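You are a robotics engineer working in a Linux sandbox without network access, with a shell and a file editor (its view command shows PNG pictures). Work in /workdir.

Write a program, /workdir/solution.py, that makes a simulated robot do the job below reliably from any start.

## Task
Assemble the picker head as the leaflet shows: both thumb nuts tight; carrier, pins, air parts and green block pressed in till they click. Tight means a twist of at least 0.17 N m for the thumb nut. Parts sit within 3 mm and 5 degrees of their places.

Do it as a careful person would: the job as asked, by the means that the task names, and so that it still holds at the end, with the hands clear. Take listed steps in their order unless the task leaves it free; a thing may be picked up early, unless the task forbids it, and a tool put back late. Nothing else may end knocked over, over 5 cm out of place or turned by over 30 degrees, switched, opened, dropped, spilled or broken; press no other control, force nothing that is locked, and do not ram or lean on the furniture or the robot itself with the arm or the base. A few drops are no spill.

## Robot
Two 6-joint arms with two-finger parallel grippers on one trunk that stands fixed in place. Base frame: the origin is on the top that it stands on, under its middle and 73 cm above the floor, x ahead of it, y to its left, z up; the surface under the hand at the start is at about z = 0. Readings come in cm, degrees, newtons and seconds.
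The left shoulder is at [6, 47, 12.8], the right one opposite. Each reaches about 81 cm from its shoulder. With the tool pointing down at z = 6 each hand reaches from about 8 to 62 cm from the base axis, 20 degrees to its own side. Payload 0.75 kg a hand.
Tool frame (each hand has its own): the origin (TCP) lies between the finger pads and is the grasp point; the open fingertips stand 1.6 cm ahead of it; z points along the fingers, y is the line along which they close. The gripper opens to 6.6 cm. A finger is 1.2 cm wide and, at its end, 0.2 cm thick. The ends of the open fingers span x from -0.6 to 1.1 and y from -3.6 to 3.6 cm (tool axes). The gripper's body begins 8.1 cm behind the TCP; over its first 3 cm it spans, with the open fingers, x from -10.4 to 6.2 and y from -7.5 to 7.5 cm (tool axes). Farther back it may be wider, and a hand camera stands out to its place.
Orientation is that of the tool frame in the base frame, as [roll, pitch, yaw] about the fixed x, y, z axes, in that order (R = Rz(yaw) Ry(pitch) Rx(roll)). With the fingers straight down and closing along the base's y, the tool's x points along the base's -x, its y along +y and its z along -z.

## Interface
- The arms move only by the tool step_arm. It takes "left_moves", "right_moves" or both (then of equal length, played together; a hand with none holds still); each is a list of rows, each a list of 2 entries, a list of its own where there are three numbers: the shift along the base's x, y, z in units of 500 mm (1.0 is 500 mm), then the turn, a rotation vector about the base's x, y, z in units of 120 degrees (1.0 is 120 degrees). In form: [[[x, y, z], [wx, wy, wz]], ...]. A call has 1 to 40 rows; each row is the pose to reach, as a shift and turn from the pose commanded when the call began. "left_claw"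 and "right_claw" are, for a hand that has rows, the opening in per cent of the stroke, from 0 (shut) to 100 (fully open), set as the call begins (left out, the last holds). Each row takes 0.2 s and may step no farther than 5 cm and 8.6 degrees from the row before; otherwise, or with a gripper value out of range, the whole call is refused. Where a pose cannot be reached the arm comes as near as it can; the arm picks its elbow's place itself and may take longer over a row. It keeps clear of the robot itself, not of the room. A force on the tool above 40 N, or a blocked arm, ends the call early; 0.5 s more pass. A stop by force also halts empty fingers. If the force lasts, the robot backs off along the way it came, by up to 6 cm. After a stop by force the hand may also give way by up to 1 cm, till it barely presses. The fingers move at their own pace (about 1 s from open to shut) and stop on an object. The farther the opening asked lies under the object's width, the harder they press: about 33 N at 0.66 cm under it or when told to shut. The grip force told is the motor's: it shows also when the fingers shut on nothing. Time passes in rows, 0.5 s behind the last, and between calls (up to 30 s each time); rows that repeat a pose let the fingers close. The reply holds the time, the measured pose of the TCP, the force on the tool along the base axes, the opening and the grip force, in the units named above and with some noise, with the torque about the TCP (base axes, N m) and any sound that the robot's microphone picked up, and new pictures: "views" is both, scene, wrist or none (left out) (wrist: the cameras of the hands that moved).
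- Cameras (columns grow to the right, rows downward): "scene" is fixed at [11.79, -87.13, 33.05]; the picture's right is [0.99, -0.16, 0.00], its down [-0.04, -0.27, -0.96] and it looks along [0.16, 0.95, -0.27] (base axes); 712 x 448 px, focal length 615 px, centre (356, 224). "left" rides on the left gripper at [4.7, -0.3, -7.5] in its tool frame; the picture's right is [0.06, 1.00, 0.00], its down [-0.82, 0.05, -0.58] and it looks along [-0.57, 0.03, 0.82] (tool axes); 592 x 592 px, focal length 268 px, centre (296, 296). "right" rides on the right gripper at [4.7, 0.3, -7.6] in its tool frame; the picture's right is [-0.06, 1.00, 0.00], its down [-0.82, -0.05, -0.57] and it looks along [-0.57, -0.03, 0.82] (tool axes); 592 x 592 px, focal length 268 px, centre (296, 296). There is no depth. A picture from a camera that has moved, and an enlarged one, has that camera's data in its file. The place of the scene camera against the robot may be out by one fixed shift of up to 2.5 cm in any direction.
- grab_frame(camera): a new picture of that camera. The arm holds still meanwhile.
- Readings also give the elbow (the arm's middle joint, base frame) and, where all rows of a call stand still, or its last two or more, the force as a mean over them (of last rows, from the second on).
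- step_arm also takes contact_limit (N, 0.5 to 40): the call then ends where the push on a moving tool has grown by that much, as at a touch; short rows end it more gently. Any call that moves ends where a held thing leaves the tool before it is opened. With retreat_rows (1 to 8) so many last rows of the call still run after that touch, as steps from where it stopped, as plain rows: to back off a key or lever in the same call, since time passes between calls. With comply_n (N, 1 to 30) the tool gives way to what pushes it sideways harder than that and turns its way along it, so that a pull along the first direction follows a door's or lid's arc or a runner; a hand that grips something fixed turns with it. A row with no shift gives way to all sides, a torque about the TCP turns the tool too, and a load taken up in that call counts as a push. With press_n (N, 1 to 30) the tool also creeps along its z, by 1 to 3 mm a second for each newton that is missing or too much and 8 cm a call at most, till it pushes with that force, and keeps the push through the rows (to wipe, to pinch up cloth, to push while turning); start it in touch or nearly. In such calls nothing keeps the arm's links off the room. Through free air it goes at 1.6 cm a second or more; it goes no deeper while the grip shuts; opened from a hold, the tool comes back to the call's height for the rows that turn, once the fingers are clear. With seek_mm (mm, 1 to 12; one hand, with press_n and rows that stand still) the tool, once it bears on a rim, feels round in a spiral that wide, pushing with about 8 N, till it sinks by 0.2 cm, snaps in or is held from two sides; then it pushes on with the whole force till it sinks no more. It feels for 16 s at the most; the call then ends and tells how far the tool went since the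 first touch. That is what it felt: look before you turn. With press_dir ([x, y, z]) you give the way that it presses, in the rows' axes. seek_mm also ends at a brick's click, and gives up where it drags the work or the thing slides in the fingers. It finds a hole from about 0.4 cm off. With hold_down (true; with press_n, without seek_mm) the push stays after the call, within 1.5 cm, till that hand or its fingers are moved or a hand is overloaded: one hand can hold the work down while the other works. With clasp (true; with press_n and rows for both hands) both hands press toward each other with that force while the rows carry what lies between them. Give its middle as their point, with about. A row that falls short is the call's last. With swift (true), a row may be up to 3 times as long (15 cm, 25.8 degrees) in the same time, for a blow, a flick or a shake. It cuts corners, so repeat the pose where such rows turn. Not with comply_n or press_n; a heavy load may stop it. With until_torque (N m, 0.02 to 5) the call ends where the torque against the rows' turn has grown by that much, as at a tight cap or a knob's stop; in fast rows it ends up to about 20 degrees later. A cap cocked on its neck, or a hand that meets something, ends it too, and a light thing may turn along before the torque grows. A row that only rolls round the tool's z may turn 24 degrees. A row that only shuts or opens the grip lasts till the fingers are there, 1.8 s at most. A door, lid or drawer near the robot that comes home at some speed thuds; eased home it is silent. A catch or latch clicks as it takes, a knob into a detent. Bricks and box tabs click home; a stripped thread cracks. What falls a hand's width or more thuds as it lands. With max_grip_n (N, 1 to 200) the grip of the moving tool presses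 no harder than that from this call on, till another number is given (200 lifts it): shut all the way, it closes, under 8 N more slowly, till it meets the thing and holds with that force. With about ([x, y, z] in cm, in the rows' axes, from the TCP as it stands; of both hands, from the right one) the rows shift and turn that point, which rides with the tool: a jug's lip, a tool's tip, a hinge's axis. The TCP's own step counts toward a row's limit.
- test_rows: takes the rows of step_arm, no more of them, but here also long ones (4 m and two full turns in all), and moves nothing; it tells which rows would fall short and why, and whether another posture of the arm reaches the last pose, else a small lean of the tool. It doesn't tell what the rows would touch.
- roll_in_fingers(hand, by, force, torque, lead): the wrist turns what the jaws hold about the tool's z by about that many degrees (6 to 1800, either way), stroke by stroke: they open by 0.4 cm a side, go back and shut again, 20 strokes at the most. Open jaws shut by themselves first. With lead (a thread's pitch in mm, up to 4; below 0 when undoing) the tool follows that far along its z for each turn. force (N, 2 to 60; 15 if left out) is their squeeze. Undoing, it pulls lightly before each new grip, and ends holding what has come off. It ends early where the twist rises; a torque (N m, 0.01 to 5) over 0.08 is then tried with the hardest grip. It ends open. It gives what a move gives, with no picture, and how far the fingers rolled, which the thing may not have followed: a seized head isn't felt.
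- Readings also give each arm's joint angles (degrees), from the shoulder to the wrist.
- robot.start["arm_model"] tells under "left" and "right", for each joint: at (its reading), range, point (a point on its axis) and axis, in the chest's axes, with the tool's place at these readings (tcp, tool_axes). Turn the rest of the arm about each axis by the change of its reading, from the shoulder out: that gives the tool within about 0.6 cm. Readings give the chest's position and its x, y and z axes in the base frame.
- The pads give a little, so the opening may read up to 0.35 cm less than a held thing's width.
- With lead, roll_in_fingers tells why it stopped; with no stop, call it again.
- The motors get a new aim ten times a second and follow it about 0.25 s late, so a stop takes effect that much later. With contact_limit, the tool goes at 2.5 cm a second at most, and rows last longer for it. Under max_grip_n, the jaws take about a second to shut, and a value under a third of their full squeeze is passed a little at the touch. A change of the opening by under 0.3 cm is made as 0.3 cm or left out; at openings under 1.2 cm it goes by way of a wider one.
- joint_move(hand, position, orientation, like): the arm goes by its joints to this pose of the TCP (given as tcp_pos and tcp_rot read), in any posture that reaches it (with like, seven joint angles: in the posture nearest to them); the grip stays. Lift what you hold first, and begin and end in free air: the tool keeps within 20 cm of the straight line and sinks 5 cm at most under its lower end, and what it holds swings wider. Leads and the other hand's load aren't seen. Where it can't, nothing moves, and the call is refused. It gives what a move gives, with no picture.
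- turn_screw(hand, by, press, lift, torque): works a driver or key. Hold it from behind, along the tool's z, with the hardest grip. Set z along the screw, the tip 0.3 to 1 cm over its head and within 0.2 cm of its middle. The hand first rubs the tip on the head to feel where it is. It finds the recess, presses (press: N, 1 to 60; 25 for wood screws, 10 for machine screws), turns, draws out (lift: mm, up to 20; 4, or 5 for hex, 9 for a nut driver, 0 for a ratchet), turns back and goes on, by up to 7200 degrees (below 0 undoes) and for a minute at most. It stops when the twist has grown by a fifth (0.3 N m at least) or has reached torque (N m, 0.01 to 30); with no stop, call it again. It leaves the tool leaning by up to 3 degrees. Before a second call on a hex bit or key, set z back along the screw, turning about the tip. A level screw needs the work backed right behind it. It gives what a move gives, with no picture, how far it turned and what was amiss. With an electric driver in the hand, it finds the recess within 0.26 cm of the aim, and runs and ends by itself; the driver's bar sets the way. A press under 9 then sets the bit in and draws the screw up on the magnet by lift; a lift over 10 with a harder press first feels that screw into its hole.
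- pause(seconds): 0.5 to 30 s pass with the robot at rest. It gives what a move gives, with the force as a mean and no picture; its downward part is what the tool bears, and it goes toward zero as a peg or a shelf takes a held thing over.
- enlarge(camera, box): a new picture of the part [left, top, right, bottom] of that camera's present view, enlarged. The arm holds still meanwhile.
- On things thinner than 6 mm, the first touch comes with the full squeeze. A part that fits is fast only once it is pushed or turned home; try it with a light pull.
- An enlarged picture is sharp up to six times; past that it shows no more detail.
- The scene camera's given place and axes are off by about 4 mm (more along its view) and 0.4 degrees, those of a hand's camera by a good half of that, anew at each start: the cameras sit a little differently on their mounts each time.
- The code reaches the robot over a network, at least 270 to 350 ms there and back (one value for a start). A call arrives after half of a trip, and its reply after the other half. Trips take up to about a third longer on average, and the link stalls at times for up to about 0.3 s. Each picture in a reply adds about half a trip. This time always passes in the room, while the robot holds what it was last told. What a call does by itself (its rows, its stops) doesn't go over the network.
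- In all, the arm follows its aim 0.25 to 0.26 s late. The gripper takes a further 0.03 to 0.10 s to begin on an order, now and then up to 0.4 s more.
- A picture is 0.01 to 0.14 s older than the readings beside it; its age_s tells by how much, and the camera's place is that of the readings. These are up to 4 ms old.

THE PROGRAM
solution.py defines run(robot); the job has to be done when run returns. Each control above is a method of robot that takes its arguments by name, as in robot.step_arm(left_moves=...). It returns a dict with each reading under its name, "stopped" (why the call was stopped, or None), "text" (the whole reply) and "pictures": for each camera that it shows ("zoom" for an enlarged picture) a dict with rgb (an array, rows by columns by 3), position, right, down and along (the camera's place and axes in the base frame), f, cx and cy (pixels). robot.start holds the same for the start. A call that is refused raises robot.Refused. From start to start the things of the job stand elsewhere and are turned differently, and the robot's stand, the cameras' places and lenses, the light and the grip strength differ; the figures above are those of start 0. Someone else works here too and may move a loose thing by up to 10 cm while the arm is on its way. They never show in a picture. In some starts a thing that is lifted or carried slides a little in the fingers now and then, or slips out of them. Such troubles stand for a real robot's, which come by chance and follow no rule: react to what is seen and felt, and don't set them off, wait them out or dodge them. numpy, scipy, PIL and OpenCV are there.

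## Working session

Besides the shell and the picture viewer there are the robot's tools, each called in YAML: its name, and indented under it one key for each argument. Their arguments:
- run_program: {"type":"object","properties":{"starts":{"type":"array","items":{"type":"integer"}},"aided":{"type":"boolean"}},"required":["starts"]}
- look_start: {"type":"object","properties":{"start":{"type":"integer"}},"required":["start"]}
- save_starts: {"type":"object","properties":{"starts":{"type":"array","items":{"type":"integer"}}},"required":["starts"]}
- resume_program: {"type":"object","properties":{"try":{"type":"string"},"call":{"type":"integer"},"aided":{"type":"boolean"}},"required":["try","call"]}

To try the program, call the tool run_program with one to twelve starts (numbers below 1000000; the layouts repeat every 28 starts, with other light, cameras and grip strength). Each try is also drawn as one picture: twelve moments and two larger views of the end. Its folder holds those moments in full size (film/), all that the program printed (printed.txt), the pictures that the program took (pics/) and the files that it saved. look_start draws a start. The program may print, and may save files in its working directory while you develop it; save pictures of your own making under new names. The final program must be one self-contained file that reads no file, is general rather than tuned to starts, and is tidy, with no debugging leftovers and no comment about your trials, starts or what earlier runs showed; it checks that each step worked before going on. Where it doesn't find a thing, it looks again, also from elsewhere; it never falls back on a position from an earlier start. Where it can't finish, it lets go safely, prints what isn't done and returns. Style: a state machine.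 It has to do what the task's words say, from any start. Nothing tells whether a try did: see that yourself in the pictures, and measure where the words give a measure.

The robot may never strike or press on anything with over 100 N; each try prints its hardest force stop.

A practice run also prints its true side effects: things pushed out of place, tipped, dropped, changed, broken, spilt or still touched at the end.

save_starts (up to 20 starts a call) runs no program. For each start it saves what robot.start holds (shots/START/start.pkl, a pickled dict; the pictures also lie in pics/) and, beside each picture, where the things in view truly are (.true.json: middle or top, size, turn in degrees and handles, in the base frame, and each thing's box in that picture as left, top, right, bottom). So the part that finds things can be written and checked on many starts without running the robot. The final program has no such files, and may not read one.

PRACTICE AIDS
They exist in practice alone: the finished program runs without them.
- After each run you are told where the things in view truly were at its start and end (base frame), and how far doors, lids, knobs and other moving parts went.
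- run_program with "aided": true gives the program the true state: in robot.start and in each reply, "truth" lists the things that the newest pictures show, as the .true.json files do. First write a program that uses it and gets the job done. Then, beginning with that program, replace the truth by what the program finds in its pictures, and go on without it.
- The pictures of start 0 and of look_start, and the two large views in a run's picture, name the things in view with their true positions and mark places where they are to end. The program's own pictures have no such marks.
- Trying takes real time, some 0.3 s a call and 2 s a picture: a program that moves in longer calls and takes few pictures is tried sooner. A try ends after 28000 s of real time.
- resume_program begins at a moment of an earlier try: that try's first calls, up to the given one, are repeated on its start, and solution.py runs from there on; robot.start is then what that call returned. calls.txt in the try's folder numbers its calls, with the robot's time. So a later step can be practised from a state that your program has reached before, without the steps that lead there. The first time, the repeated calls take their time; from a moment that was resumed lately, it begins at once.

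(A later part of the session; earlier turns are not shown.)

```bash
cd /workdir; cat src/a_geometry.py src/b_vision.py
```

```text
import copy
import functools
import itertools
import math

import cv2
import numpy as np
from scipy.linalg import block_diag
from scipy.spatial import ConvexHull
from scipy.spatial.transform import Rotation

EX, EY, EZ = np.eye(3)


# ----------------------------------------------------------------------------
# Geometry. Lengths are in cm and poses are 4 x 4 matrices.
# ----------------------------------------------------------------------------

def unit(v):
    v = np.asarray(v, float)
    return v / np.maximum(np.linalg.norm(v, axis=-1, keepdims=True), 1e-12)


def norm(v):
    return float(np.linalg.norm(v))


def cross(a, b):
    return np.array([a[1] * b[2] - a[2] * b[1], a[2] * b[0] - a[0] * b[2], a[0] * b[1] - a[1] * b[0]])


def skew(v):
    return np.array([[0, -v[2], v[1]], [v[2], 0, -v[0]], [-v[1], v[0], 0]])


def rot(w):
    """Rotation matrix of a rotation vector in radians."""
    angle = norm(w)
    if angle < 1e-12:
        return np.eye(3)
    k = skew(np.asarray(w) / angle)
    return np.eye(3) + math.sin(angle) * k + (1 - math.cos(angle)) * k @ k


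def rotvec(r):
    return Rotation.from_matrix(r[:3, :3]).as_rotvec()


def turn(axis, degrees):
    return rot(np.asarray(axis, float) * math.radians(degrees))


def angle_between(a, b):
    return math.degrees(math.acos(np.clip(unit(a) @ unit(b), -1, 1)))


def swing(a, b):
    """The shortest rotation that takes direction a to direction b."""
    axis = cross(a, b)
    if norm(axis) < 1e-9:
        axis = cross(a, EX if abs(a[0]) < 0.9 else EY)
    return turn(unit(axis), angle_between(a, b))


def pose(p=(0, 0, 0), r=None):
    t = np.eye(4)
    t[:3, 3] = p
    if r is not None:
        t[:3, :3] = r
    return t


def inv(t):
    return pose(-t[:3, :3].T @ t[:3, 3], t[:3, :3].T)


def apply(t, points):
    return np.asarray(points, float) @ t[:3, :3].T + t[:3, 3]


def shifted(t, shift):
    return pose(t[:3, 3] + shift, t[:3, :3])


def lifted(poses, height):
    poses = np.array(poses)
    poses[..., 2, 3] += height
    return poses


def twisted(t, twist, centre):
    """Pose t after a shift twist[:3] and a turn twist[3:] about centre."""
    r = rot(twist[3:])
    return pose(centre + twist[:3] + r @ (t[:3, 3] - centre), r @ t[:3, :3])


def twist_between(a, b):
    """The twist about a's origin that takes pose a to pose b."""
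    return np.r_[b[:3, 3] - a[:3, 3], rotvec(b[:3, :3] @ a[:3, :3].T)]


def blend(a, b, share):
    return twisted(a, twist_between(a, b) * share, a[:3, 3])


def heading_of(t):
    return math.degrees(math.atan2(t[1, 0], t[0, 0]))


def spread(cm, degrees):
    """Covariance of a twist from its standard deviations."""
    return np.diag(np.r_[np.ones(3) * cm, np.radians(np.ones(3) * degrees)] ** 2)


def circle(radius, sides=32):
    a = np.arange(sides) * 2 * np.pi / sides
    return radius * np.c_[np.cos(a), np.sin(a)]


def oblong(sx, sy, corner):
    """Outline of a rectangle with rounded corners."""
    points = []
    for k, (u, v) in enumerate(((1, 1), (-1, 1), (-1, -1), (1, -1))):
        for a in np.radians(90 * k + np.linspace(0, 90, 5)):
            points.append((u * (sx / 2 - corner) + corner * np.cos(a), v * (sy / 2 - corner) + corner * np.sin(a)))
    return np.array(points)


class Solid:
    """A convex body, as the planes that bound it."""

    def __init__(self, normals, offsets, corners):
        self.normals, self.offsets, self.corners = normals, offsets, corners
        self.bounds = np.array([corners.min(0), corners.max(0)])
        self.centre = self.bounds.mean(0)
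        self.radius = np.linalg.norm(corners - self.centre, axis=1).max()

    @staticmethod
    def around(corners):
        corners = np.asarray(corners, float)
        planes = np.unique(ConvexHull(corners).equations.round(5), axis=0)
        return Solid(planes[:, :3], -planes[:, 3], corners)

    @staticmethod
    def box(x, y, z):
        return Solid.around([(a, b, c) for a in x for b in y for c in z])

    def moved(self, t):
        normals = self.normals @ t[:3, :3].T
        return Solid(normals, self.offsets + normals @ t[:3, 3], apply(t, self.corners))

    def gap(self, points):
        """How far each point is outside (never more than the true distance)."""
        return (points @ self.normals.T - self.offsets).max(-1)

    def hides(self, points, eye, margin):
        """Which points cannot be seen from eye, were the body grown by margin."""
        hidden = np.zeros(len(points), bool)
        ray, to_centre = points - eye, self.centre - eye
        share = np.clip(ray @ to_centre / (ray * ray).sum(1), 0, 1)
        near = np.linalg.norm(ray * share[:, None] - to_centre, axis=1) < self.radius + 2 * max(margin, 0)
        if near.any():
            a = points[near] @ self.normals.T - self.offsets - margin
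            b = self.normals @ eye - self.offsets - margin
            t = a / np.where(np.abs(a - b) < 1e-9, 1e-9, a - b)
            enter, leave = np.where(a > 0, t, 0).max(1), np.where(b > 0, t, 1).min(1)
            hidden[near] = (enter < leave) & ~((a > 0) & (b > 0)).any(1)
        return hidden


class Shape:
    """A rigid thing as cameras see it: points on its edges, coloured points on its faces, convex solids.

    A row of edges holds: place, direction, the normals of both faces, crease, weight, depth below the surface
    and colour class. A row of skin holds: place, normal and colour class.
    """

    def __init__(self, step):
        self.step = step
        self.edges = np.zeros((0, 16))
        self.skin = np.zeros((0, 7))
        self.solids = []

    def line(self, a, b, n1, n2, crease=1, weight=1.0, sunk=0.0, colour=-1):
        """An edge between faces with normals n1 and n2; one that is no crease shows only as an outline."""
        count = self.pieces(norm(b - a))
        points = a + np.outer((np.arange(count) + 0.5) / count, b - a)
        weight *= min(1.0, norm(b - a) / count / self.step)
        rest = np.tile(np.r_[unit(b - a), n1, n2, crease, weight, sunk, colour], (count, 1))
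        self.edges = np.vstack([self.edges, np.c_[points, rest]])

    def pieces(self, length):
        return max(1, round(length / self.step))

    def mark(self, outline, z, at=(0, 0), up=1, weight=1.0):
        """An outline drawn on a level face that looks up or (up=-1) down."""
        points = np.c_[outline + at, np.full(len(outline), z)]
        for a, b in zip(points, np.roll(points, -1, 0)):
            self.line(a, b, up * EZ, up * EZ, 1, weight)
        return self

    def hole(self, outline, mouth, z, chamfer, at=(0, 0), up=1, weight=1.0):
        """A hole in a level face, with a chamfer from the outline mouth down to its own outline."""
        self.mark(mouth, z, at, up, 0.5 * weight)
        points = np.c_[outline + at, np.full(len(outline), z - up * chamfer)]
        for a, b in zip(points, np.roll(points, -1, 0)):
            wall = cross(EZ, unit(b - a))
            self.line(a, b, unit(wall + up * EZ), wall, 1, 0.5 * weight, up * chamfer)
        return self

    def bore(self, radius, z, chamfer, **options):
        return self.hole(circle(radius, 24), circle(radius + chamfer, 24), z, chamfer, **options)

    def paint(self, points, normal, colour):
        points = np.atleast_2d(points)
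        normals = np.broadcast_to(normal, points.shape)
        self.skin = np.vstack([self.skin, np.c_[points, normals, np.full(len(points), colour)]])
        return self

    def cap(self, outline, z, shares, colour, up=1):
        """Colours a level face, at the given shares of its outline."""
        for share in shares:
            self.paint(np.c_[outline * share, np.full(len(outline), z)], up * EZ, colour)
        return self

    def loft(self, rings, at=(0, 0), colour=-1, creases=None, weight=1.0):
        """A convex body through outlines at rising heights; creases lists the rings that show as edges."""
        v = np.array([np.c_[outline + at, np.full(len(outline), z)] for z, outline in rings])
        ahead = np.roll(v, -1, 1)
        normals = unit(np.cross(ahead[:-1] - v[:-1], v[1:] - v[:-1]))
        sides = v.shape[1]
        for i in range(len(v)):
            for j in range(sides):
                below = normals[i - 1, j] if i else -EZ
                above = normals[i, j] if i < len(normals) else EZ
                self.line(v[i, j], ahead[i, j], below, above, creases is None or i in creases, weight, 0, colour)
                if i < len(normals):
                    sharp = normals[i, j - 1] @ above < 0.8
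                    self.line(v[i, j], v[i + 1, j], normals[i, j - 1], above, sharp, weight, 0, colour)
                    if colour >= 0 and v[i + 1, j, 2] - v[i, j, 2] > 0.3:
                        self._paint_side(v[i, j], ahead[i, j], v[i + 1, j] - v[i, j], above, colour)
        self.solids.append(Solid.around(v[:, ::2 if sides > 24 else 1].reshape(-1, 3)))
        return self

    def _paint_side(self, a, b, rise, normal, colour):
        spacing = 4 * self.step
        across, up = max(1, int(norm(b - a) / spacing)), max(1, int(norm(rise) / spacing))
        self.paint([a + (b - a) * (i + 0.5) / across + rise * (k + 0.5) / up
                    for i in range(across) for k in range(up)], normal, colour)

    def lathe(self, profile, at=(0, 0), sides=32, **options):
        return self.loft([(z, circle(r, sides)) for z, r in profile], at, **options)

    def block(self, sx, sy, z0, z1, corner, chamfers=(0, 0), at=(0, 0), **options):
        """A box with rounded upright edges, chamfered below and above."""
        low, high = chamfers
        rings = ([(z0, low)] if low else []) + [(z0 + low, 0), (z1 - high, 0)] + ([(z1, high)] if high else [])
        outlines = [(z, oblong(sx - 2 * cut, sy - 2 * cut, max(corner - cut, 0.04))) for z, cut in rings]
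        return self.loft(outlines, at, **options)

    def centred(self):
        """Moves the origin from the foot up to half the height."""
        half = max(s.corners[:, 2].max() for s in self.solids) / 2
        self.edges[:, 2] -= half
        self.skin[:, 2] -= half
        self.solids = [s.moved(pose((0, 0, -half))) for s in self.solids]
        return self

# ----------------------------------------------------------------------------
# Vision: shapes are fitted to the edges in pictures.
# ----------------------------------------------------------------------------

BLUE, GREEN, RED, WARM, DARK, GREY = range(6)


def ramp(x, low, high):
    return np.clip((x - low) / (high - low), 0, 1)


def colour_shares(rgb):
    """How much each pixel is of each colour class, from 0 to 1."""
    r, g, b = np.moveaxis(np.log(rgb + 12), -1, 0)
    blue = ramp(b - r, 0.7, 1.1) * ramp(b - g, 0.35, 0.6)
    green = ramp(g - r, 0.4, 0.75) * ramp(g - b, 0.15, 0.35)
    red = ramp(r - g, 0.45, 0.8) * ramp(r - g - (g - b), 0.2, 0.5)
    warm = ramp(g - b, 0.17, 0.42) * ramp(r - g, -0.15, 0) * (1 - red)
    dark = ramp(rgb.max(-1), 110, 60)
    grey = ramp(2 * g - r - b, 0.25, 0.1) * (1 - np.maximum(np.maximum(blue, red), warm))
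    return np.stack([blue, green, red, warm, dark, grey]).astype(np.float32)


class View:
    """A picture, the pose of its camera, and the solids (in the camera's frame) that ride in front of it."""

    def __init__(self, picture, t, blinds=()):
        self.rgb = np.ascontiguousarray(picture["rgb"][..., :3])
        self.f, self.centre = picture["f"], np.array([picture["cx"], picture["cy"]]) - 0.5
        self.size = np.array(self.rgb.shape[1::-1])
        self.pose = t
        self.blinds = list(blinds)
        self.smooth = cv2.GaussianBlur(self.rgb.astype(np.float32), (0, 0), 0.7)
        self.known = np.zeros(self.rgb.shape[:2], np.uint8)
        self._maps = {}

    @staticmethod
    def given_pose(picture):
        axes = np.array([picture["right"], picture["down"], picture["along"]], float).T
        return pose(picture["position"], Rotation.from_matrix(axes).as_matrix())

    def project(self, points):
        local = apply(inv(self.pose), points)
        return local[..., :2] / np.maximum(local[..., 2:], 0.5) * self.f + self.centre

    def rays(self, pixels):
        flat = (np.asarray(pixels, float) - self.centre) / self.f
        return unit(np.concatenate([flat, np.ones_like(flat[..., :1])], -1) @ self.pose[:3, :3].T)

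    def on_level(self, pixels, z):
        rays, eye = self.rays(pixels), self.pose[:3, 3]
        return eye + rays * (z - eye[2]) / np.minimum(rays[..., 2:], -1e-3)

    def shows(self, points, blockers=(), border=3):
        """Which points lie in the picture with nothing known in front of them."""
        local = apply(inv(self.pose), points)
        pixels = self.project(points)
        seen = (local[:, 2] > 2) & ((pixels > border) & (pixels < self.size - 1 - border)).all(1)
        for solid in self.blinds:
            seen[seen] = ~solid.hides(local[seen], np.zeros(3), 0.06)
        for solid in blockers:
            seen[seen] = ~solid.hides(points[seen], self.pose[:3, 3], 0.05)
        return seen

    def sample(self, pixels):
        pixels = np.asarray(pixels, np.float32)
        grid = pixels.reshape(len(pixels), -1, 2)
        values = cv2.remap(self.smooth, grid, None, cv2.INTER_LINEAR, borderMode=cv2.BORDER_REPLICATE)
        return values.reshape(pixels.shape[:-1] + (3,))

    def maps(self, shrink):
        """Of the shrunken picture: nearness to a sharp edge in each of eight directions, then the colour shares."""
        if shrink not in self._maps:
            small = cv2.resize(self.smooth, None, fx=1 / shrink, fy=1 / shrink, interpolation=cv2.INTER_AREA)
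            level = cv2.GaussianBlur(small.mean(2), (0, 0), 1.5) + 25
            sharp = small - cv2.GaussianBlur(small, (0, 0), 2.0)
            gx, gy = cv2.Sobel(sharp, -1, 1, 0) / 8, cv2.Sobel(sharp, -1, 0, 1) / 8
            xx, xy, yy = [cv2.GaussianBlur(m.mean(2), (0, 0), 0.6) for m in (gx * gx, gx * gy, gy * gy)]
            power = np.hypot(xx - yy, 2 * xy) / level ** 2
            strength, heading = power / (power + 0.018 ** 2), np.arctan2(2 * xy, xx - yy)
            strength *= 1 - 0.8 * cv2.resize(self.known, strength.shape[::-1], interpolation=cv2.INTER_AREA) / 255
            maps = []
            for k in range(8):
                response = strength * np.maximum(np.cos(heading - k * np.pi / 4), 0) ** 3
                maps.append(cv2.GaussianBlur(cv2.dilate(response, np.ones((2, 2))), (0, 0), 0.9))
            self._maps[shrink] = np.uint8(255 * np.concatenate([maps, colour_shares(small)]))
        return self._maps[shrink]


def outline_of(shape, t, view, blockers=(), most=400):
    """The shape's visible edge points at pose t: places, pixels, normals in the picture, weights, hues.

    A row of hues holds the colour class beside the edge and whether the edge is on the silhouette.
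    """
    eye = apply(inv(t), view.pose[:3, 3])
    edges = shape.edges
    sight = eye - edges[:, :3]
    front1, front2 = (sight * edges[:, 6:9]).sum(1) > 0, (sight * edges[:, 9:12]).sum(1) > 0
    edges = np.c_[edges, front1 != front2][(front1 != front2) | (front1 & (edges[:, 12] > 0))]
    pixels = view.project(apply(t, edges[:, :3]))
    edges = edges[((pixels > 0) & (pixels < view.size)).all(1)]
    if len(edges) > 1.5 * most:
        total = np.cumsum(edges[:, 13])
        edges = edges[np.unique(np.searchsorted(total, (np.arange(1.5 * most) + 0.5) * total[-1] / (1.5 * most + 1)))]
        edges[:, 13] = 1
    edges = edges[view.shows(apply(t, edges[:, :3]), blockers)]
    for solid in shape.solids:
        edges = edges[~solid.hides(edges[:, :3] + np.outer(edges[:, 14], EZ), eye, -0.03)]
    points = apply(t, edges[:, :3])
    pixels = view.project(points)
    along = view.project(points + 0.01 * edges[:, 3:6] @ t[:3, :3].T) - pixels
    full = 0.01 * view.f / np.linalg.norm(points - view.pose[:3, 3], axis=1)
    weights = edges[:, 13] * np.minimum(np.linalg.norm(along, axis=1) / full, 1)
    return points, pixels, unit(along)[:, ::-1] * (1, -1), weights, edges[:, 15:].astype(int)


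def without_edges(view, things):
    """A copy of the view in which the edges of these shapes, at their poses, count for little."""
    view = copy.copy(view)
    view.known, view._maps = view.known.copy(), {}
    for shape, t in things:
        points, pixels, normals, _, _ = outline_of(shape, t, view, most=5000)
        lengths = 0.6 * shape.step * view.f / np.linalg.norm(points - view.pose[:3, 3], axis=1)
        along = normals[:, ::-1] * (1, -1) * lengths[:, None]
        cv2.polylines(view.known, np.int32(np.rint(np.stack([pixels - along, pixels + along], 1))), False, 255, 4)
    return view


def edge_marks(view, pixels, normals, hues, reach, count=4):
    """Offsets and strengths (0 to 1) of the sharpest edges across each of the given points."""
    offsets = np.arange(-reach - 3, reach + 4)
    across = pixels[:, None] + normals[:, None] * offsets[:, None]
    along = (normals[:, ::-1] * (1, -1))[:, None]
    strip = sum(view.sample(across + k * along) for k in (-1.5, 0, 1.5)) / 3
    slope = np.linalg.norm(strip[:, 2:] - strip[:, :-2], axis=2) / 2
    level = strip[:, 3:-3].mean(2) + 25
    before, here, after = slope[:, 1:-3], slope[:, 2:-2], slope[:, 3:-1]
    wide = cv2.blur(slope, (13, 1))[:, 2:-2]
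    contrast = np.maximum(here - 0.6 * wide, 0) / level
    strength = contrast ** 2 / (contrast ** 2 + 0.03 ** 2) * ((here >= before) & (here > after))
    hued = (hues[:, 0] >= 0) & (hues[:, 0] < DARK)
    if hued.any():
        share = colour_shares(strip[hued])[hues[hued, 0], np.arange(hued.sum())]
        more, less = np.maximum(share[:, :-6], share[:, 6:]), np.minimum(share[:, :-6], share[:, 6:])
        fitting = ramp(more - 0.5 * less * hues[hued, 1:], 0, 0.8)
        strength[hued] *= 1 - 0.8 * share.max(1, keepdims=True) * (1 - fitting)
    places = offsets[3:-3] + 0.5 * (before - after) / np.minimum(before - 2 * here + after, -1e-6)
    best = np.argsort(-strength, 1)[:, :count]
    return np.take_along_axis(places, best, 1), np.take_along_axis(strength, best, 1)


class Fit:
    """A fitted pose, its information matrix, and the share of the outline that met an edge."""

    def __init__(self, t, information, score, count):
        self.pose, self.information, self.score, self.count = t, information, score, count


def fit_shape(shape, t, views, covariance, blockers=(), blur=(4.0, 2.0, 1.2), prior=None, centre=None, most=400):
    """Fits the pose to the views' edges. blur: the slack (pixels) of each round; covariance: of the prior pose."""
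    prior = t if prior is None else prior
    centre = prior[:3, 3] if centre is None else centre
    stiffness = np.linalg.inv(covariance)
    information, score, count = np.zeros((6, 6)), 0.0, 0.0
    for slack in blur:
        rows = []
        for view in views:
            points, pixels, normals, weights, hues = outline_of(shape, t, view, blockers, most)
            if len(points) < 4:
                continue
            local = apply(inv(view.pose), points)
            gradient = np.c_[normals, -(normals * local[:, :2]).sum(1) / local[:, 2]] * view.f / local[:, 2:]
            gradient = gradient @ view.pose[:3, :3].T
            rows.append((np.c_[gradient, np.cross(points - centre, gradient)], weights,
                         *edge_marks(view, pixels, normals, hues, int(2.5 * slack + 2))))
        if not rows:
            return Fit(t, np.zeros((6, 6)), 0.0, 0.0)
        jacobian, weights, places, strengths = (np.concatenate(r) for r in zip(*rows))
        change = t @ inv(prior)
        drift = np.r_[apply(change, centre) - centre, rotvec(change)]
        step, count = np.zeros(6), weights.sum()
        trust = min(1.0, 60 / count)
        for width in slack * np.array([1.0, 1.0, 0.85, 0.85, 0.7, 0.7]):
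            misses = places - (jacobian @ step)[:, None]
            likely = strengths * np.exp(-0.5 * (misses / width) ** 2)
            likely /= likely.sum(1, keepdims=True) + 0.15
            pull = weights * trust / width ** 2
            information = jacobian.T @ (jacobian * (pull * likely.sum(1))[:, None])
            step += np.linalg.solve(information + stiffness,
                                    jacobian.T @ (pull * (likely * misses).sum(1)) - stiffness @ (drift + step))
        misses = places - (jacobian @ step)[:, None]
        score = weights @ (strengths * np.exp(-0.5 * (misses / max(slack, 1.5)) ** 2)).max(1) / count
        t = twisted(t, step, centre)
    return Fit(t, information, score, count)


def skin_of(shape, t, view, blockers=(), most=150):
    """The pixels and colour classes of the shape's visible coloured points."""
    eye = apply(inv(t), view.pose[:3, 3])
    skin = shape.skin[(unit(eye - shape.skin[:, :3]) * shape.skin[:, 3:6]).sum(1) > 0.3]
    skin = skin[::len(skin) // most + 1]
    skin = skin[view.shows(apply(t, skin[:, :3]), blockers)]
    for solid in shape.solids:
        skin = skin[~solid.hides(skin[:, :3], eye, -0.06)]
    return view.project(apply(t, skin[:, :3])), skin[:, 6].astype(int)


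def silhouette(shape, t, view):
    mask = np.zeros(view.size[::-1], np.uint8)
    for solid in shape.solids:
        corners = np.clip(view.project(apply(t, solid.corners)), -5000, 5000)
        cv2.fillConvexPoly(mask, cv2.convexHull(np.int32(corners * 8)), 1, shift=3)
    return mask


def colour_match(shape, t, views, hue, blockers=()):
    """The share of the shape that has its own colours, and the share of its surroundings that has its hue."""
    inside, outside = [], []
    for view in views:
        pixels, colours = skin_of(shape, t, view, blockers)
        if len(pixels) < 4:
            continue
        inside.append(colour_shares(view.sample(pixels))[colours, np.arange(len(colours))].mean())
        if hue < DARK:
            gap = cv2.distanceTransform(1 - silhouette(shape, t, view), cv2.DIST_L2, 3)
            per_cm = view.f / norm(t[:3, 3] - view.pose[:3, 3])
            rim = np.argwhere((gap > 1.5 + 0.05 * per_cm) & (gap < 2.5 + 0.3 * per_cm))[:, ::-1]
            if len(rim):
                outside.append(colour_shares(view.sample(rim[::len(rim) // 400 + 1]))[hue].mean())
    return float(np.mean(inside or [0])), float(np.mean(outside or [0]))


def slide_scores(shape, t, view, reach, shrink, colour_weight=0.0, blockers=(), most=90):
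    """How well the shape matches when slid by up to reach shrunken pixels each way, from 0 to 1."""
    _, pixels, normals, weights, _ = outline_of(shape, t, view, blockers, most)
    layers = np.rint(np.arctan2(normals[:, 1], normals[:, 0]) * 8 / np.pi).astype(int) % 8
    weights = (1 - colour_weight) * weights / (weights.sum() + 3)
    if colour_weight:
        spots, colours = skin_of(shape, t, view, blockers, 40)
        pixels, layers = np.r_[pixels, spots], np.r_[layers, 8 + colours]
        weights = np.r_[weights, np.full(len(spots), colour_weight / (len(spots) + 1))]
    side = 2 * reach + 1
    if not len(pixels):
        return np.zeros((side, side), np.float32)
    maps = view.maps(shrink)
    cells = np.rint((pixels + 0.5) / shrink - 0.5).astype(int) - reach
    low, high = cells.min(0), cells.max(0) + side
    window = np.full((len(maps), *(high - low)[::-1]), 30, np.uint8)
    a, b = np.maximum(low, 0), np.minimum(high, maps.shape[:0:-1])
    window[:, a[1] - low[1]:b[1] - low[1], a[0] - low[0]:b[0] - low[0]] = maps[:, a[1]:b[1], a[0]:b[0]]
    patches = np.lib.stride_tricks.sliding_window_view(window, (side, side), (1, 2))
    u, v = (cells - low).T
    return np.einsum("i,ijk->jk", np.float32(weights / 255), patches[layers, v, u])


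def best_slide(scores, shrink, slack):
    """The best score and its slide in pixels; slides of slack pixels lose a tenth."""
    steps = (np.arange(len(scores)) - len(scores) // 2) * shrink
    scores = scores * (1 - 0.1 * (steps[:, None] ** 2 + steps ** 2) / slack ** 2)
    v, u = np.unravel_index(scores.argmax(), scores.shape)
    return float(scores[v, u]), np.array([steps[u], steps[v]], float)


def shift_scores(shape, t, view, shifts, colour_weight, blockers, grain):
    """How well the shape matches under each of a grid of shifts that are grain cm apart."""
    slides = view.project(t[:3, 3] + shifts) - view.project(t[:3, 3])
    per_cm = view.f / max(apply(inv(view.pose), t[:3, 3])[2], 3)
    shrink = min((1, 2, 3, 4, 6, 8), key=lambda s: abs(math.log(s / (0.8 * grain * per_cm))))
    reach = min(int(np.abs(slides).max() / shrink) + 1, 120)
    scores = slide_scores(shape, t, view, reach, shrink, colour_weight, blockers)
    scores = cv2.remap(scores, np.float32(slides / shrink + reach), None, cv2.INTER_LINEAR)
    return 0.5 * (scores + cv2.dilate(scores, np.ones((5, 5) if grain < 0.2 else (3, 3))))


def level_grid(radius, grain):
    steps = np.arange(-radius, radius + 0.01, grain)
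    return np.stack([*np.meshgrid(steps, steps), np.zeros((len(steps),) * 2)], -1)


def match_on_level(shape, t, views, radius, colour_weight, blockers=(), grain=0.13):
    """The best score and pose of the shape when shifted level by up to radius along x and y."""
    shifts = level_grid(radius, grain)
    total = sum(shift_scores(shape, t, view, shifts, colour_weight, blockers, grain) for view in views)
    best = np.unravel_index(total.argmax(), total.shape)
    return float(total[best]) / len(views), shifted(t, shifts[best])
```

```bash
cd /workdir; cat src/c_models.py src/d_arm.py
```

```text
# ----------------------------------------------------------------------------
# Drawings of the fixture, the parts and the gripper. The bench frame has its
# origin on the table under the flange's middle; a part's origin is its middle.
# ----------------------------------------------------------------------------

MAT_TOP, FLANGE_TOP, STUD_TOP = 0.8, 2.6, 10.1
MAT_MIDDLE, MAT_SIZE = np.array([-3.5, 0.0]), np.array([26.8, 61.8])
STUD_Y = 4.5
PORT = (-3.6, 7.8)
POCKET = (2.6, 8.2)
PIN_SPACING = 1.25
RACK_TOP, SPACER_TOP = 2.17, 1.6
PIN_HOLES = [(6.0, y) for y in (-17.0, -20.0, -23.0, -26.0)]
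SPACERS = [(5.3, 21.5), (-3.1, 21.5)]

# The levels that a part may rest on, from the topmost on: middle, size and height.
LEVELS = [(*at, 4.0, 12.0, SPACER_TOP) for at in SPACERS] + [
    (6.0, -21.5, 2.6, 12.4, RACK_TOP), (-2.0, -21.5, 4.0, 13.15, RACK_TOP), (0, 0, 11.14, 19.92, FLANGE_TOP),
    (*MAT_MIDDLE, *MAT_SIZE, MAT_TOP + 0.03), (0, 0, np.inf, np.inf, 0)]
FINGERTIP = np.array([0.33, 0.0, 1.6])


def flange_shape():
    s = Shape(0.25).block(11.14, 19.92, MAT_TOP + 0.05, FLANGE_TOP, 0.45)
    for side, colour in ((1, BLUE), (-1, WARM)):
        stud = [(FLANGE_TOP, 0.3), (STUD_TOP - 0.1, 0.3), (STUD_TOP, 0.2)]
        s.lathe(stud, at=(0, side * STUD_Y), sides=16, creases=[2])
        port = (PORT[0], side * PORT[1])
        s.mark(circle(1.3), FLANGE_TOP, port, weight=2).mark(circle(0.915), FLANGE_TOP, port, weight=2)
        s.mark(circle(0.54), FLANGE_TOP, port, weight=2).cap(circle(1.1, 12) + port, FLANGE_TOP, [1], colour)
    s.hole(oblong(3.1, 2.5, 0.1), oblong(3.4, 2.8, 0.25), FLANGE_TOP, 0.15, POCKET, weight=2)
    return s.hole(oblong(2.66, 1.06, 0.1), oblong(2.9, 1.3, 0.22), FLANGE_TOP, 0.12, (POCKET[0], -POCKET[1]), weight=2)


def bench_shape():
    s = flange_shape().block(*MAT_SIZE, 0, MAT_TOP + 0.03, 0.4, at=MAT_MIDDLE)
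    s.mark(oblong(25.95, 61.0, 0.4), MAT_TOP + 0.05, MAT_MIDDLE)
    s.block(4.0, 13.15, MAT_TOP + 0.05, 2.17, 0.25, at=(-2.0, -21.5))
    s.mark(circle(0.48), 2.17, (-2.0, -16.5)).mark(circle(0.48), 2.17, (-2.0, -21.0))
    s.mark(oblong(3.0, 1.28, 0.1), 2.17, (-2.0, -26.0))
    return s.block(2.6, 12.4, MAT_TOP + 0.05, 2.17, 0.25, at=(6.0, -21.5))


def leaflet_shape():
    """The board that the leaflet leans on; its origin is under the middle of its lower edge."""
    s, face = Shape(0.6), unit((-0.87, 0, 0.49))
    corners = np.array([(0, -21.1, 0.55), (0, 21.1, 0.55), (14.85, 21.1, 26.7), (14.85, -21.1, 26.7)])
    for a, b in zip(corners, np.roll(corners, -1, 0)):
        s.line(a, b, face, face)
    s.solids.append(Solid.around([(x, y, z) for x, z in ((-0.3, 0), (14.9, 26.8), (18, 0)) for y in (-22.3, 22.3)]))
    return s


def column(x, y, radius, height):
    return Solid.around([(x + u, y + v, z) for u, v in circle(radius, 12) for z in (0, height)])


def air_part_foot(hex_colour):
    s = Shape(0.08).lathe([(0, 0.27), (0.13, 0.395), (0.92, 0.395)], sides=24, colour=WARM, creases=[0])
    return s.lathe([(0.92, 0.79), (1.6, 0.79)], sides=6, colour=hex_colour)


def fitting_shape():
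    s = air_part_foot(GREY).lathe([(1.6, 0.68), (3.19, 0.68)], colour=BLUE, creases=[])
    s.lathe([(3.19, 0.73), (3.46, 0.73), (3.5, 0.69)], colour=BLUE, creases=[0, 2])
    return s.mark(circle(0.35), 3.5).cap(circle(0.55, 8), 3.5, [1], BLUE)


def silencer_shape():
    s = air_part_foot(WARM).lathe([(1.6, 0.645), (3.22, 0.645), (3.6, 0.415)], colour=WARM, creases=[2])
    return s.cap(circle(0.3, 8), 3.6, [1], WARM)


def terminal_shape():
    s = Shape(0.1).block(2.6, 1.0, 0, 0.9, 0.15, (0.12, 0), colour=GREEN, creases=[1])
    s.block(3.0, 1.5, 0.9, 3.05, 0.2, (0, 0.08), colour=GREEN, creases=[0, 1])
    return s.cap(oblong(2.6, 1.1, 0.3), 3.05, [1], GREEN)


def reader_shape():
    s = Shape(0.12).block(3.0, 2.4, 0, 3.1, 0.2, (0.16, 0), colour=DARK)
    s.block(3.0, 2.4, 3.1, 5.05, 0.2, (0, 0.1), colour=WARM, creases=[1]).cap(oblong(2.5, 2.0, 0.4), 5.05, [1], WARM)
    return s.lathe([(5.05, 0.74), (5.2, 0.74)]).mark(circle(0.5), 5.2)


def spring_shape():
    s = Shape(0.1).lathe([(0, 1.02), (0.12, 1.135), (2.08, 1.135), (2.2, 1.02)], colour=RED, creases=[])
    s.mark(circle(0.85), 2.08, weight=0.5).mark(circle(0.85), 0.12, up=-1, weight=0.5)
    return s.cap(circle(0.98), 2.2, [1], RED).cap(circle(0.98), 0, [1], RED, -1)


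def piston_shape():
    s = Shape(0.1).lathe([(0, 1.03), (0.16, 1.19), (0.6, 1.19), (0.89, 1.19), (1.35, 1.19)], colour=WARM,
                         creases=[0, 2, 3, 4])
    s.cap(circle(0.9, 24), 1.35, [1], WARM).cap(circle(0.7, 12), 0, [1], WARM, -1)
    return s.lathe([(1.35, 0.6), (5.27, 0.6), (5.4, 0.47)], colour=GREY, creases=[0, 2])


def nut_shape():
    s = Shape(0.1).lathe([(0, 0.6), (0.5, 0.6)], colour=WARM).lathe([(0.5, 1.235), (1.6, 1.235)], colour=WARM)
    s.bore(0.32, 1.6, 0.06).bore(0.32, 0, 0.06, up=-1)
    return s.cap(circle(1, 12), 1.6, [0.6, 1], WARM).cap(circle(1, 12), 0.5, [0.8, 1], WARM, -1)


def carrier_shape():
    s = Shape(0.12).lathe([(0, 1.04), (0.9, 1.04)]).block(4.4, 4.4, 0.9, 2.3, 0.6, (0.06, 0.06), colour=GREY)
    for x in (1, -1):
        for y in (1, -1):
            s.bore(0.333, 2.3, 0.1, at=(x * PIN_SPACING, y * PIN_SPACING), weight=2)
    return s.bore(0.6, 0, 0.1, up=-1).cap(circle(1, 8), 2.3, [0.4, 1], GREY)


def pin_shape():
    s = Shape(0.06).lathe([(0, 0.2), (0.1, 0.3), (0.9, 0.3)], sides=16, creases=[])
    s.lathe([(0.9, 0.55), (2.42, 0.55)], sides=24, colour=DARK)
    return s.lathe([(2.42, 0.15), (4.07, 0.15), (4.5, 0.05)], sides=16, creases=[])


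def stack_shape(height, colour, top_bore=0.0, bottom_bore=0.0):
    """A part that goes over both studs."""
    s = Shape(0.2).block(5.2, 11.6, 0, height, 0.33, colour=colour)
    for z, up, bore in ((height, 1, top_bore), (0, -1, bottom_bore)):
        for side in (1, -1):
            s.bore(0.37, z, 0.07, at=(0, side * STUD_Y), up=up, weight=2)
        if bore:
            s.bore(bore, z, 0.08, up=up, weight=2)
        s.cap(oblong(4.4, 10.0, 1.5), z, [0.7, 1], colour, up)
    return s


def finger_slabs(opening):
    """Both fingers, each as a wedge and its root: arrays of 2 x 2 x 2 corners."""
    wedge = [[[(x, y, z) for x in xs] for y in ys]
             for xs, ys, z in (((-0.16, 0.82), (-0.02, 0.18), 1.6), ((-2.23, 1.88), (0.56, 2.85), -4.0))]
    root = [[[(x, y, z) for x in (-2.5, 2.5)] for y in (0.55, 3.3)] for z in (-3.5, -8.1)]
    return [(np.array(slab) + (0, opening / 2, 0)) * (1, side, 1) for side in (1, -1) for slab in (wedge, root)]


def finger_solids(opening):
    return [Solid.around(slab.reshape(-1, 3)) for slab in finger_slabs(opening)]


def slab_points(slab, spacing, layers=None):
    """Points on the surface of a slab of 2 x 2 x 2 corners, layer by layer."""
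    points = []
    for share in np.linspace(0, 1, int(norm(slab[1, 0, 0] - slab[0, 0, 0]) / spacing) + 2) if layers is None else layers:
        (a, b), (c, d) = slab[0] + share * (slab[1] - slab[0])
        us, vs = (np.linspace(0, 1, int(norm(e - a) / spacing) + 2) for e in (b, c))
        points += [a + u * (b - a) + v * (c - a) for u in us for v in vs
                   if share in (0, 1) or u in (0, 1) or v in (0, 1)]
    return np.array(points)


def body_slabs():
    """The gripper's body, its camera, its wrist and the box on its back."""
    slabs = [[[[(x, y, z) for x in xs] for y in ys] for z in zs] for xs, ys, zs in (
        ((-2.0, 2.0), (-7.5, 7.5), (-8.1, -10.5)), ((2.0, 6.2), (-0.9, 0.9), (-7.5, -11.0)),
        ((-3.5, 3.5), (-3.5, 3.5), (-10.5, -24.0)))]
    box = (((-10.4, -8.2), (-12.0, -10.2)), ((-6.8, -10.6), (-8.4, -12.6)))
    return list(np.array(slabs + [[[[(x, y, z) for x, z in ends] for y in (-2.1, 2.1)] for ends in box]]))


def hand_solids(tool, opening):
    return [Solid.around(apply(tool, slab.reshape(-1, 3))) for slab in finger_slabs(opening) + body_slabs()]


@functools.lru_cache(maxsize=None)
def hand_points(opening):
    """Points on the gripper's surface, each with the room that it should be given."""
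    slabs = finger_slabs(opening)
    points = [slab_points(wedge, 0.5, (0, 0.06, 0.13, 0.2, 0.28, 0.37)) for wedge in slabs[::2]]
    points += [slab_points(wedge, 0.9, (0.48, 0.6, 0.73, 0.86, 0.99)) for wedge in slabs[::2]]
    points = np.vstack(points + [slab_points(slab, 1.4) for slab in slabs[1::2] + body_slabs()])
    return points, np.interp(-points[:, 2], (-1.6, 0, 4, 9), (0.03, 0.12, 0.4, 0.8))


def finger_outline(opening):
    """The fingers' edges as the hand's camera sees them."""
    s = Shape(0.08)
    far_tip, near_tip = np.array([-0.157, -0.02, 1.608]), np.array([0.816, -0.02, 1.608])
    lines = ((far_tip, np.array([-1.86, 0.463, -3.0])), (far_tip, near_tip),
             (near_tip + (0, 0.2, 0), np.array([0.816 + 0.48, 1.385, -0.93])))
    for side in (1, -1):
        for ends in lines:
            a, b = ((end + (0, opening / 2, 0)) * (1, side, 1) for end in ends)
            s.line(a + 0.04 * (b - a), b - 0.1 * (b - a), -EZ, -EZ, weight=1 if ends is not lines[1] else 3)
    return s

# ----------------------------------------------------------------------------
# An arm: its kinematics, their calibration against the bench, and its moves.
# ----------------------------------------------------------------------------

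UPPER_ARM, ELBOW_BEND, FOREARM, HAND = math.hypot(5.95, 30.0), math.atan2(5.95, 30.0), 30.0, 19.98
LINKS = (((0, 0, 0), EZ), ((0, 0, 0), EY), ((5.95, 0, 30), EY), ((0, 0, 20), EZ), ((0, 0, 10), EY), ((0, 0, HAND), EZ))
LOWEST = np.radians([-170, -100, 18, -165, 4, -170])
HIGHEST = np.radians([170, 68, 173, 165, 122, 170])
STIFFNESS = np.degrees([1.6, 2.07, 3.15, 0.55, 1.2, 0.14])
LOAD_SHARE, LINK_WEIGHT = 0.53, 2.4
REST = 3
LEAST_STEP = np.radians([0.04, 0.06, 0.06, 0.1, 0.08, 0.2])
STROKE = 6.6


class Trouble(Exception):
    """A step has not worked."""


def unhindered(reply):
    if reply["stopped"]:
        raise Trouble(reply["stopped"])


def forward(q):
    """The tool's pose from the shoulder, and a point and the direction of each joint's axis."""
    p, r, points, axes = np.zeros(3), np.eye(3), [], []
    for angle, (link, axis) in zip(q, LINKS):
        p = p + r @ link
        r = r @ rot(axis * angle)
        points.append(p)
        axes.append(r @ axis)
    return pose(p, r), np.array(points), np.array(axes)


def inverse(t):
    """Joint angles for tool poses from the shoulder, with the wrist bent downward; NaN where out of reach."""
    wrist = t[..., :3, 3] - HAND * t[..., :3, 2]
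    level = np.hypot(wrist[..., 0], wrist[..., 1])
    cosine = (level ** 2 + wrist[..., 2] ** 2 - UPPER_ARM ** 2 - FOREARM ** 2) / (2 * UPPER_ARM * FOREARM)
    bend = np.where(np.abs(cosine) < 1, np.arccos(np.clip(cosine, -1, 1)), np.nan)
    waist = np.arctan2(wrist[..., 1], wrist[..., 0])
    lean = np.arctan2(level, wrist[..., 2]) - np.arctan2(FOREARM * np.sin(bend), UPPER_ARM + FOREARM * np.cos(bend))
    c1, s1, c2, s2 = (f(a)[..., None] for a in (waist, lean + bend) for f in (np.cos, np.sin))
    out = c1 * t[..., 0, :3] + s1 * t[..., 1, :3]
    x, y, z = c2 * out - s2 * t[..., 2, :3], c1 * t[..., 1, :3] - s1 * t[..., 0, :3], s2 * out + c2 * t[..., 2, :3]
    return np.stack([waist, lean - ELBOW_BEND, bend + ELBOW_BEND, np.arctan2(y[..., 2], x[..., 2]),
                     np.arccos(np.clip(z[..., 2], -1, 1)), np.arctan2(z[..., 1], -z[..., 0])], -1)


def about(point, frame, centre):
    """Turns a twist about point, in the axes of frame, into the same twist about centre."""
    return np.block([[frame, skew(point - centre) @ frame], [np.zeros((3, 3)), frame]])


class Arm:
    """Joint angles q are as the motors read them; tool() and camera() are the true poses on the bench."""

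    OFFSETS, MOUNT, BASE, DRIFT = slice(0, 6), slice(6, 12), slice(12, 18), slice(18, 24)

    def __init__(self, robot, hand):
        self.robot, self.hand = robot, hand
        self.side = 1 if hand == "left" else -1
        self.shoulder = pose((6.0, 47.0 * self.side, 12.8))
        self.stand = np.eye(4)
        self.state = np.zeros(24)
        self.covariance = block_diag(np.diag(np.radians([1.5, 2, 2, 3, 2, 2]) ** 2), spread(0.25, 0.25),
                                     spread((3, 3, 0.4), (0.3, 0.3, 3)), spread(0.05, 0.12))
        self.weight, self.clicked = 0.0, False
        self.q = np.zeros(6)
        self.take(robot.start)
        self.aim, self.aim_doubt = self.reading, 10.0
        self.extra_lag = np.zeros((2, 6))
        self.claw = self.opening
        self.given_mount = inv(self.reading) @ View.given_pose(robot.start["pictures"][hand])

    # Readings and calibration

    def take(self, reply):
        """Takes over the readings of a reply."""
        hand = self.hand
        self.reading = pose(reply[hand + "_tcp_pos"],
                            Rotation.from_euler("xyz", reply[hand + "_tcp_rot"], degrees=True).as_matrix())
        told = np.radians(reply[hand + "_joint angles"])[[0, 1, 3, 4, 5, 6]]
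        told[[0, 3, 5]] *= -self.side
        before, self.q = self.q, self.angles_at(self.reading, told)
        self.opening = reply[hand + "_opening"]
        self.force = np.array(reply.get(hand + "_mean force") or reply[hand + "_wrist_force"], float)
        self.torque = np.array(reply[hand + "_wrist_torque"], float)
        keep = math.exp(-norm((self.q - before) * (1, 1, 1, 0.5, 0.5, 0.3)) / 0.35)
        self.state[self.DRIFT] *= keep
        self.covariance[self.DRIFT] *= keep
        self.covariance[:, self.DRIFT] *= keep
        looseness = spread(0.05, 0.12)
        self.covariance[self.DRIFT, self.DRIFT] += (1 - keep ** 2) * looseness + 0.03 * looseness

    def angles_at(self, reading, q):
        """Joint angles near q that give this reading of the tool's pose."""
        for _ in range(2):
            t, points, axes = forward(q)
            jacobian = np.r_[np.cross(axes, t[:3, 3] - points).T / 20, axes.T]
            miss = twist_between(self.shoulder @ t, reading) / (20, 20, 20, 1, 1, 1)
            q = q + np.linalg.solve(jacobian.T @ jacobian + 0.01 * np.eye(6), jacobian.T @ miss)
        return q

    def base(self):
        nominal = self.stand @ self.shoulder
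        return twisted(nominal, self.state[self.BASE], nominal[:3, 3])

    def mount(self):
        return twisted(self.given_mount, self.state[self.MOUNT], self.given_mount[:3, 3])

    def tool(self, q=None):
        t = self.base() @ forward((self.q if q is None else q) + self.state[self.OFFSETS])[0]
        return twisted(t, self.state[self.DRIFT], t[:3, 3])

    def camera(self):
        return self.tool() @ self.mount()

    def sensitivity(self, centre):
        """How the camera shifts and turns about centre with each calibrated quantity."""
        base = self.base()
        t, points, axes = forward(self.q + self.state[self.OFFSETS])
        t, points, axes = base @ t, apply(base, points), axes @ base[:3, :3].T
        return np.c_[np.r_[np.cross(axes, centre - points).T, axes.T],
                     about(apply(t, self.given_mount[:3, 3]), t[:3, :3], centre),
                     about(base[:3, 3], np.eye(3), centre), about(t[:3, 3], np.eye(3), centre)]

    def learn(self, sensitivity, change, information):
        """A Kalman step: a fit with this information has moved the camera by change from where it was expected."""
        link = self.covariance @ sensitivity.T
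        expected = sensitivity @ link
        self.state += link @ np.linalg.solve(expected, change)
        self.covariance -= link @ information @ np.linalg.solve(np.eye(6) + expected @ information, link.T)
        self.covariance = (self.covariance + self.covariance.T) / 2

    def postures(self, t):
        """Joint angles that bring the tool to the true poses t, NaN where there are none."""
        t = np.array(t)
        t[..., :3, 3] -= self.state[self.DRIFT][:3]
        t[..., :3, :3] = rot(-self.state[self.DRIFT][3:]) @ t[..., :3, :3]
        q = inverse(inv(self.base()) @ t) - self.state[self.OFFSETS]
        return np.where(((q > LOWEST) & (q < HIGHEST)).all(-1, keepdims=True), q, np.nan)

    def posture(self, t):
        q = self.postures(t)
        return q if np.isfinite(q).all() else None

    # Moves

    def call(self, name, **arguments):
        reply = getattr(self.robot, name)(**arguments)
        self.take(reply)
        self.clicked |= any("snap" in line or "click" in line for line in reply["text"].split("\n") if "heard" in line)
        return reply

    def friction(self, q):
        """How far each joint's aim must lead it to move it backward and forward."""
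        lever = UPPER_ARM * math.sin(q[1] + ELBOW_BEND) + FOREARM * math.sin(q[1] + q[2])
        torques = np.array([[-0.23, -0.7 - 0.05 * lever, -1.55, -0.085, -0.31, -0.025],
                            [0.23, 0.37 + 0.027 * lever, 1.35, 0.085, 0.31, 0.025]])
        return torques / STIFFNESS + self.extra_lag

    def lag(self):
        """How far each joint's aim leads it now against its friction, by the force reading."""
        _, points, axes = forward(self.q)
        force = self.force + self.weight * EZ
        return -(axes * (np.cross(points[4] - points, force) / 100 + self.torque)).sum(1) / STIFFNESS

    def twist(self):
        """The torque that works against a clockwise turn of the tool."""
        return -self.torque @ self.reading[:3, 2]

    def giving(self, q, point=FINGERTIP):
        """How far each joint gives way to a newton that bears down on this point of the tool."""
        t, points, axes = forward(q + self.state[self.OFFSETS])
        return LOAD_SHARE * (axes * np.cross(apply(t, point) - points, -EZ)).sum(1) / 100 / STIFFNESS

    def commanded(self, q, lead):
        """The commanded pose whose joints lead q by this much, once the arm's own weight has had its share."""
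        t, points, axes = forward(q)
        for middle, joints in (((points[1] + points[2]) / 2, 2), ((points[2] + points[4]) / 2, 4),
                               (points[4] + 8 * t[:3, 2], 6)):
            torques = (axes * np.cross(middle - points, -EZ)).sum(1) * (np.arange(6) < joints)
            lead = lead - LINK_WEIGHT * torques / 100 / STIFFNESS
        q = q + lead
        q[2] = max(q[2], ELBOW_BEND + 0.06)
        return self.shoulder @ forward(q)[0]

    def find_aim(self, heading):
        """Corrects the record of the commanded pose, once the joints have moved freely this way and come to rest."""
        lag, limits = self.lag(), self.friction(self.q)
        middle = limits.mean(0)
        faint = np.array([1, 0, 0, 1, 0, 1], bool)
        lag = np.where(faint, np.where(heading != 0, middle, np.clip(lag, *limits)), lag)
        self.extra_lag += 0.4 * np.clip(lag - middle, -0.012, 0.012) * (heading == [[-1], [1]])
        lag -= self.weight * self.giving(self.q)
        gain = self.aim_doubt / (self.aim_doubt + 1)
        self.aim, self.aim_doubt = blend(self.aim, self.commanded(self.q, lag), gain), gain

    def send(self, aims, **options):
        """Plays commanded poses as the rows of one call."""
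        rows = [twist_between(self.aim, aim) for aim in aims]
        self.aim_doubt += 0.05 + norm(rows[-1] * (0.03, 0.03, 0.03, 1, 1, 1)) ** 2
        rows = [[(row[:3] / 50).tolist(), (np.degrees(row[3:]) / 120).tolist()] for row in rows]
        reply = self.call("step_arm", **{self.hand + "_moves": rows}, **options)
        self.aim = aims[-1]
        if reply["stopped"] or "press_n" in options:
            self.aim, self.aim_doubt = self.reading, 10.0
        return reply

    def aim_for(self, q, heading, extra=0.0):
        """The commanded pose that brings the joints to q, each turning its way against friction and the load."""
        low, high = self.friction(q)
        return self.commanded(q, (high + low) / 2 + heading * (high - low) / 2 - self.weight * self.giving(q) + extra)

    def play(self, aims, stride=4.9, **options):
        """Goes through commanded poses, in as many rows and calls as that takes."""
        rows = [self.aim]
        for aim in aims:
            step = twist_between(rows[-1], aim)
            count = math.ceil(max(norm(step[:3]) / stride, math.degrees(norm(step[3:])) / 8.4, 1e-3))
            rows += [blend(rows[-1], aim, (k + 1) / count) for k in range(count)]
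        for first in range(1, len(rows), 40):
            reply = self.send(rows[first:first + 40], **options)
            if reply["stopped"]:
                break
        return reply

    def follow(self, path, pace=3.5, free=True, **options):
        """Moves through joint angles. Each joint's aim runs ahead of it by as much as its friction holds it back.

        In free air that lead is taken off at the end, or the joints would creep on.
        """
        aims, q, before = [], self.q, self.q
        for goal in path:
            heading = np.sign(goal - q) * (np.abs(goal - q) > LEAST_STEP)
            q = np.where(heading != 0, goal, q)
            aims.append(self.aim_for(q, heading))
        aims += aims[-1:] * REST + [self.aim_for(q, np.zeros(6))] * free
        reply = self.play(aims, min(1.35 * pace + 1, 4.9), **options)
        if free and not reply["stopped"]:
            self.find_aim(heading * (np.abs(self.q - before) > np.radians(0.2)))
        return reply

    def push(self, point, force, over=None, sink=0.15):
        """Pushes straight down at a point, leading each joint so that the tool keeps its lean.

        The tool is drawn sideways toward the pose over, if one is given.
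        """
        tool = self.tool()
        lower = self.posture(lifted(tool, -sink))
        if lower is None:
            raise Trouble("out of reach")
        heading = np.clip((lower - self.q) / np.abs(lower - self.q).max() * 10, -1, 1)
        lead = force * self.giving(self.q, apply(inv(tool), point))
        if over is not None:
            lead += 1.5 * np.nan_to_num(self.postures(lifted(over, tool[2, 3] - over[2, 3])) - self.q)
        return self.play([self.aim_for(lower, heading, lead)] * 3, 0.8)

    def relax(self):
        """Takes all push off the tool where it stands."""
        return self.play([self.aim_for(self.q, np.zeros(6))] * 2, 1.5)

    def line(self, target, pace=3.5):
        """Joint angles along the straight line to a true pose, or None if it leaves the arm's reach."""
        start = self.tool()
        step = twist_between(start, target)
        count = math.ceil(max(norm(step[:3]) / pace, math.degrees(norm(step[3:])) / 6, 1e-3))
        path = [self.q]
        for k in range(count):
            path.append(self.posture(blend(start, target, (k + 1) / count)))
            if path[-1] is None or np.abs(path[-1] - path[-2]).max() > 1.0:
                return None
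        return path[1:]

    def slide(self, target, pace=1.0, **options):
        """Moves along a straight line."""
        path = self.line(target, pace)
        if path is None:
            raise Trouble("out of reach")
        unhindered(self.follow(path, pace, **options))

    def settle(self, target, level=0.1, upright=0.2, tries=4):
        """Comes to a pose in free air, within these distances."""
        for _ in range(tries):
            miss = twist_between(self.tool(), target)
            if norm(miss[:2]) < level and abs(miss[2]) < upright and norm(miss[3:]) < 0.02:
                return
            self.slide(target)

    def rise(self, height):
        """Goes straight up, as far as the arm reaches."""
        for share in (1, 0.7, 0.4, 0.2):
            if self.line(lifted(self.tool(), share * height)):
                return self.slide(lifted(self.tool(), share * height), 1.2)

    def grip(self, opening, rows=1, **options):
        self.claw = opening
        return self.send([self.aim] * rows, **{self.hand + "_claw": float(np.clip(100 * opening / STROKE, 0, 100))},
                         **options)

    # Pictures

    def view(self, picture):
        into_camera = inv(self.mount())
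        return View(picture, self.camera(), [s.moved(into_camera) for s in finger_solids(self.opening)])

    def shoot(self):
        return self.view(self.robot.grab_frame(camera=self.hand)["pictures"][self.hand])

    def zoom(self, whole, point, size):
        """An enlarged view, size cm wide, round a point in the whole view."""
        half = np.clip(size / 2 * whole.f / max(apply(inv(whole.pose), point)[2], 3), 50, 250)
        middle = np.clip(whole.project(point), half, whole.size - half)
        box = [int(v) for v in (*(middle - half), *(middle - half + int(2 * half)))]
        return self.view(self.robot.enlarge(camera=self.hand, box=box)["pictures"]["zoom"])
```

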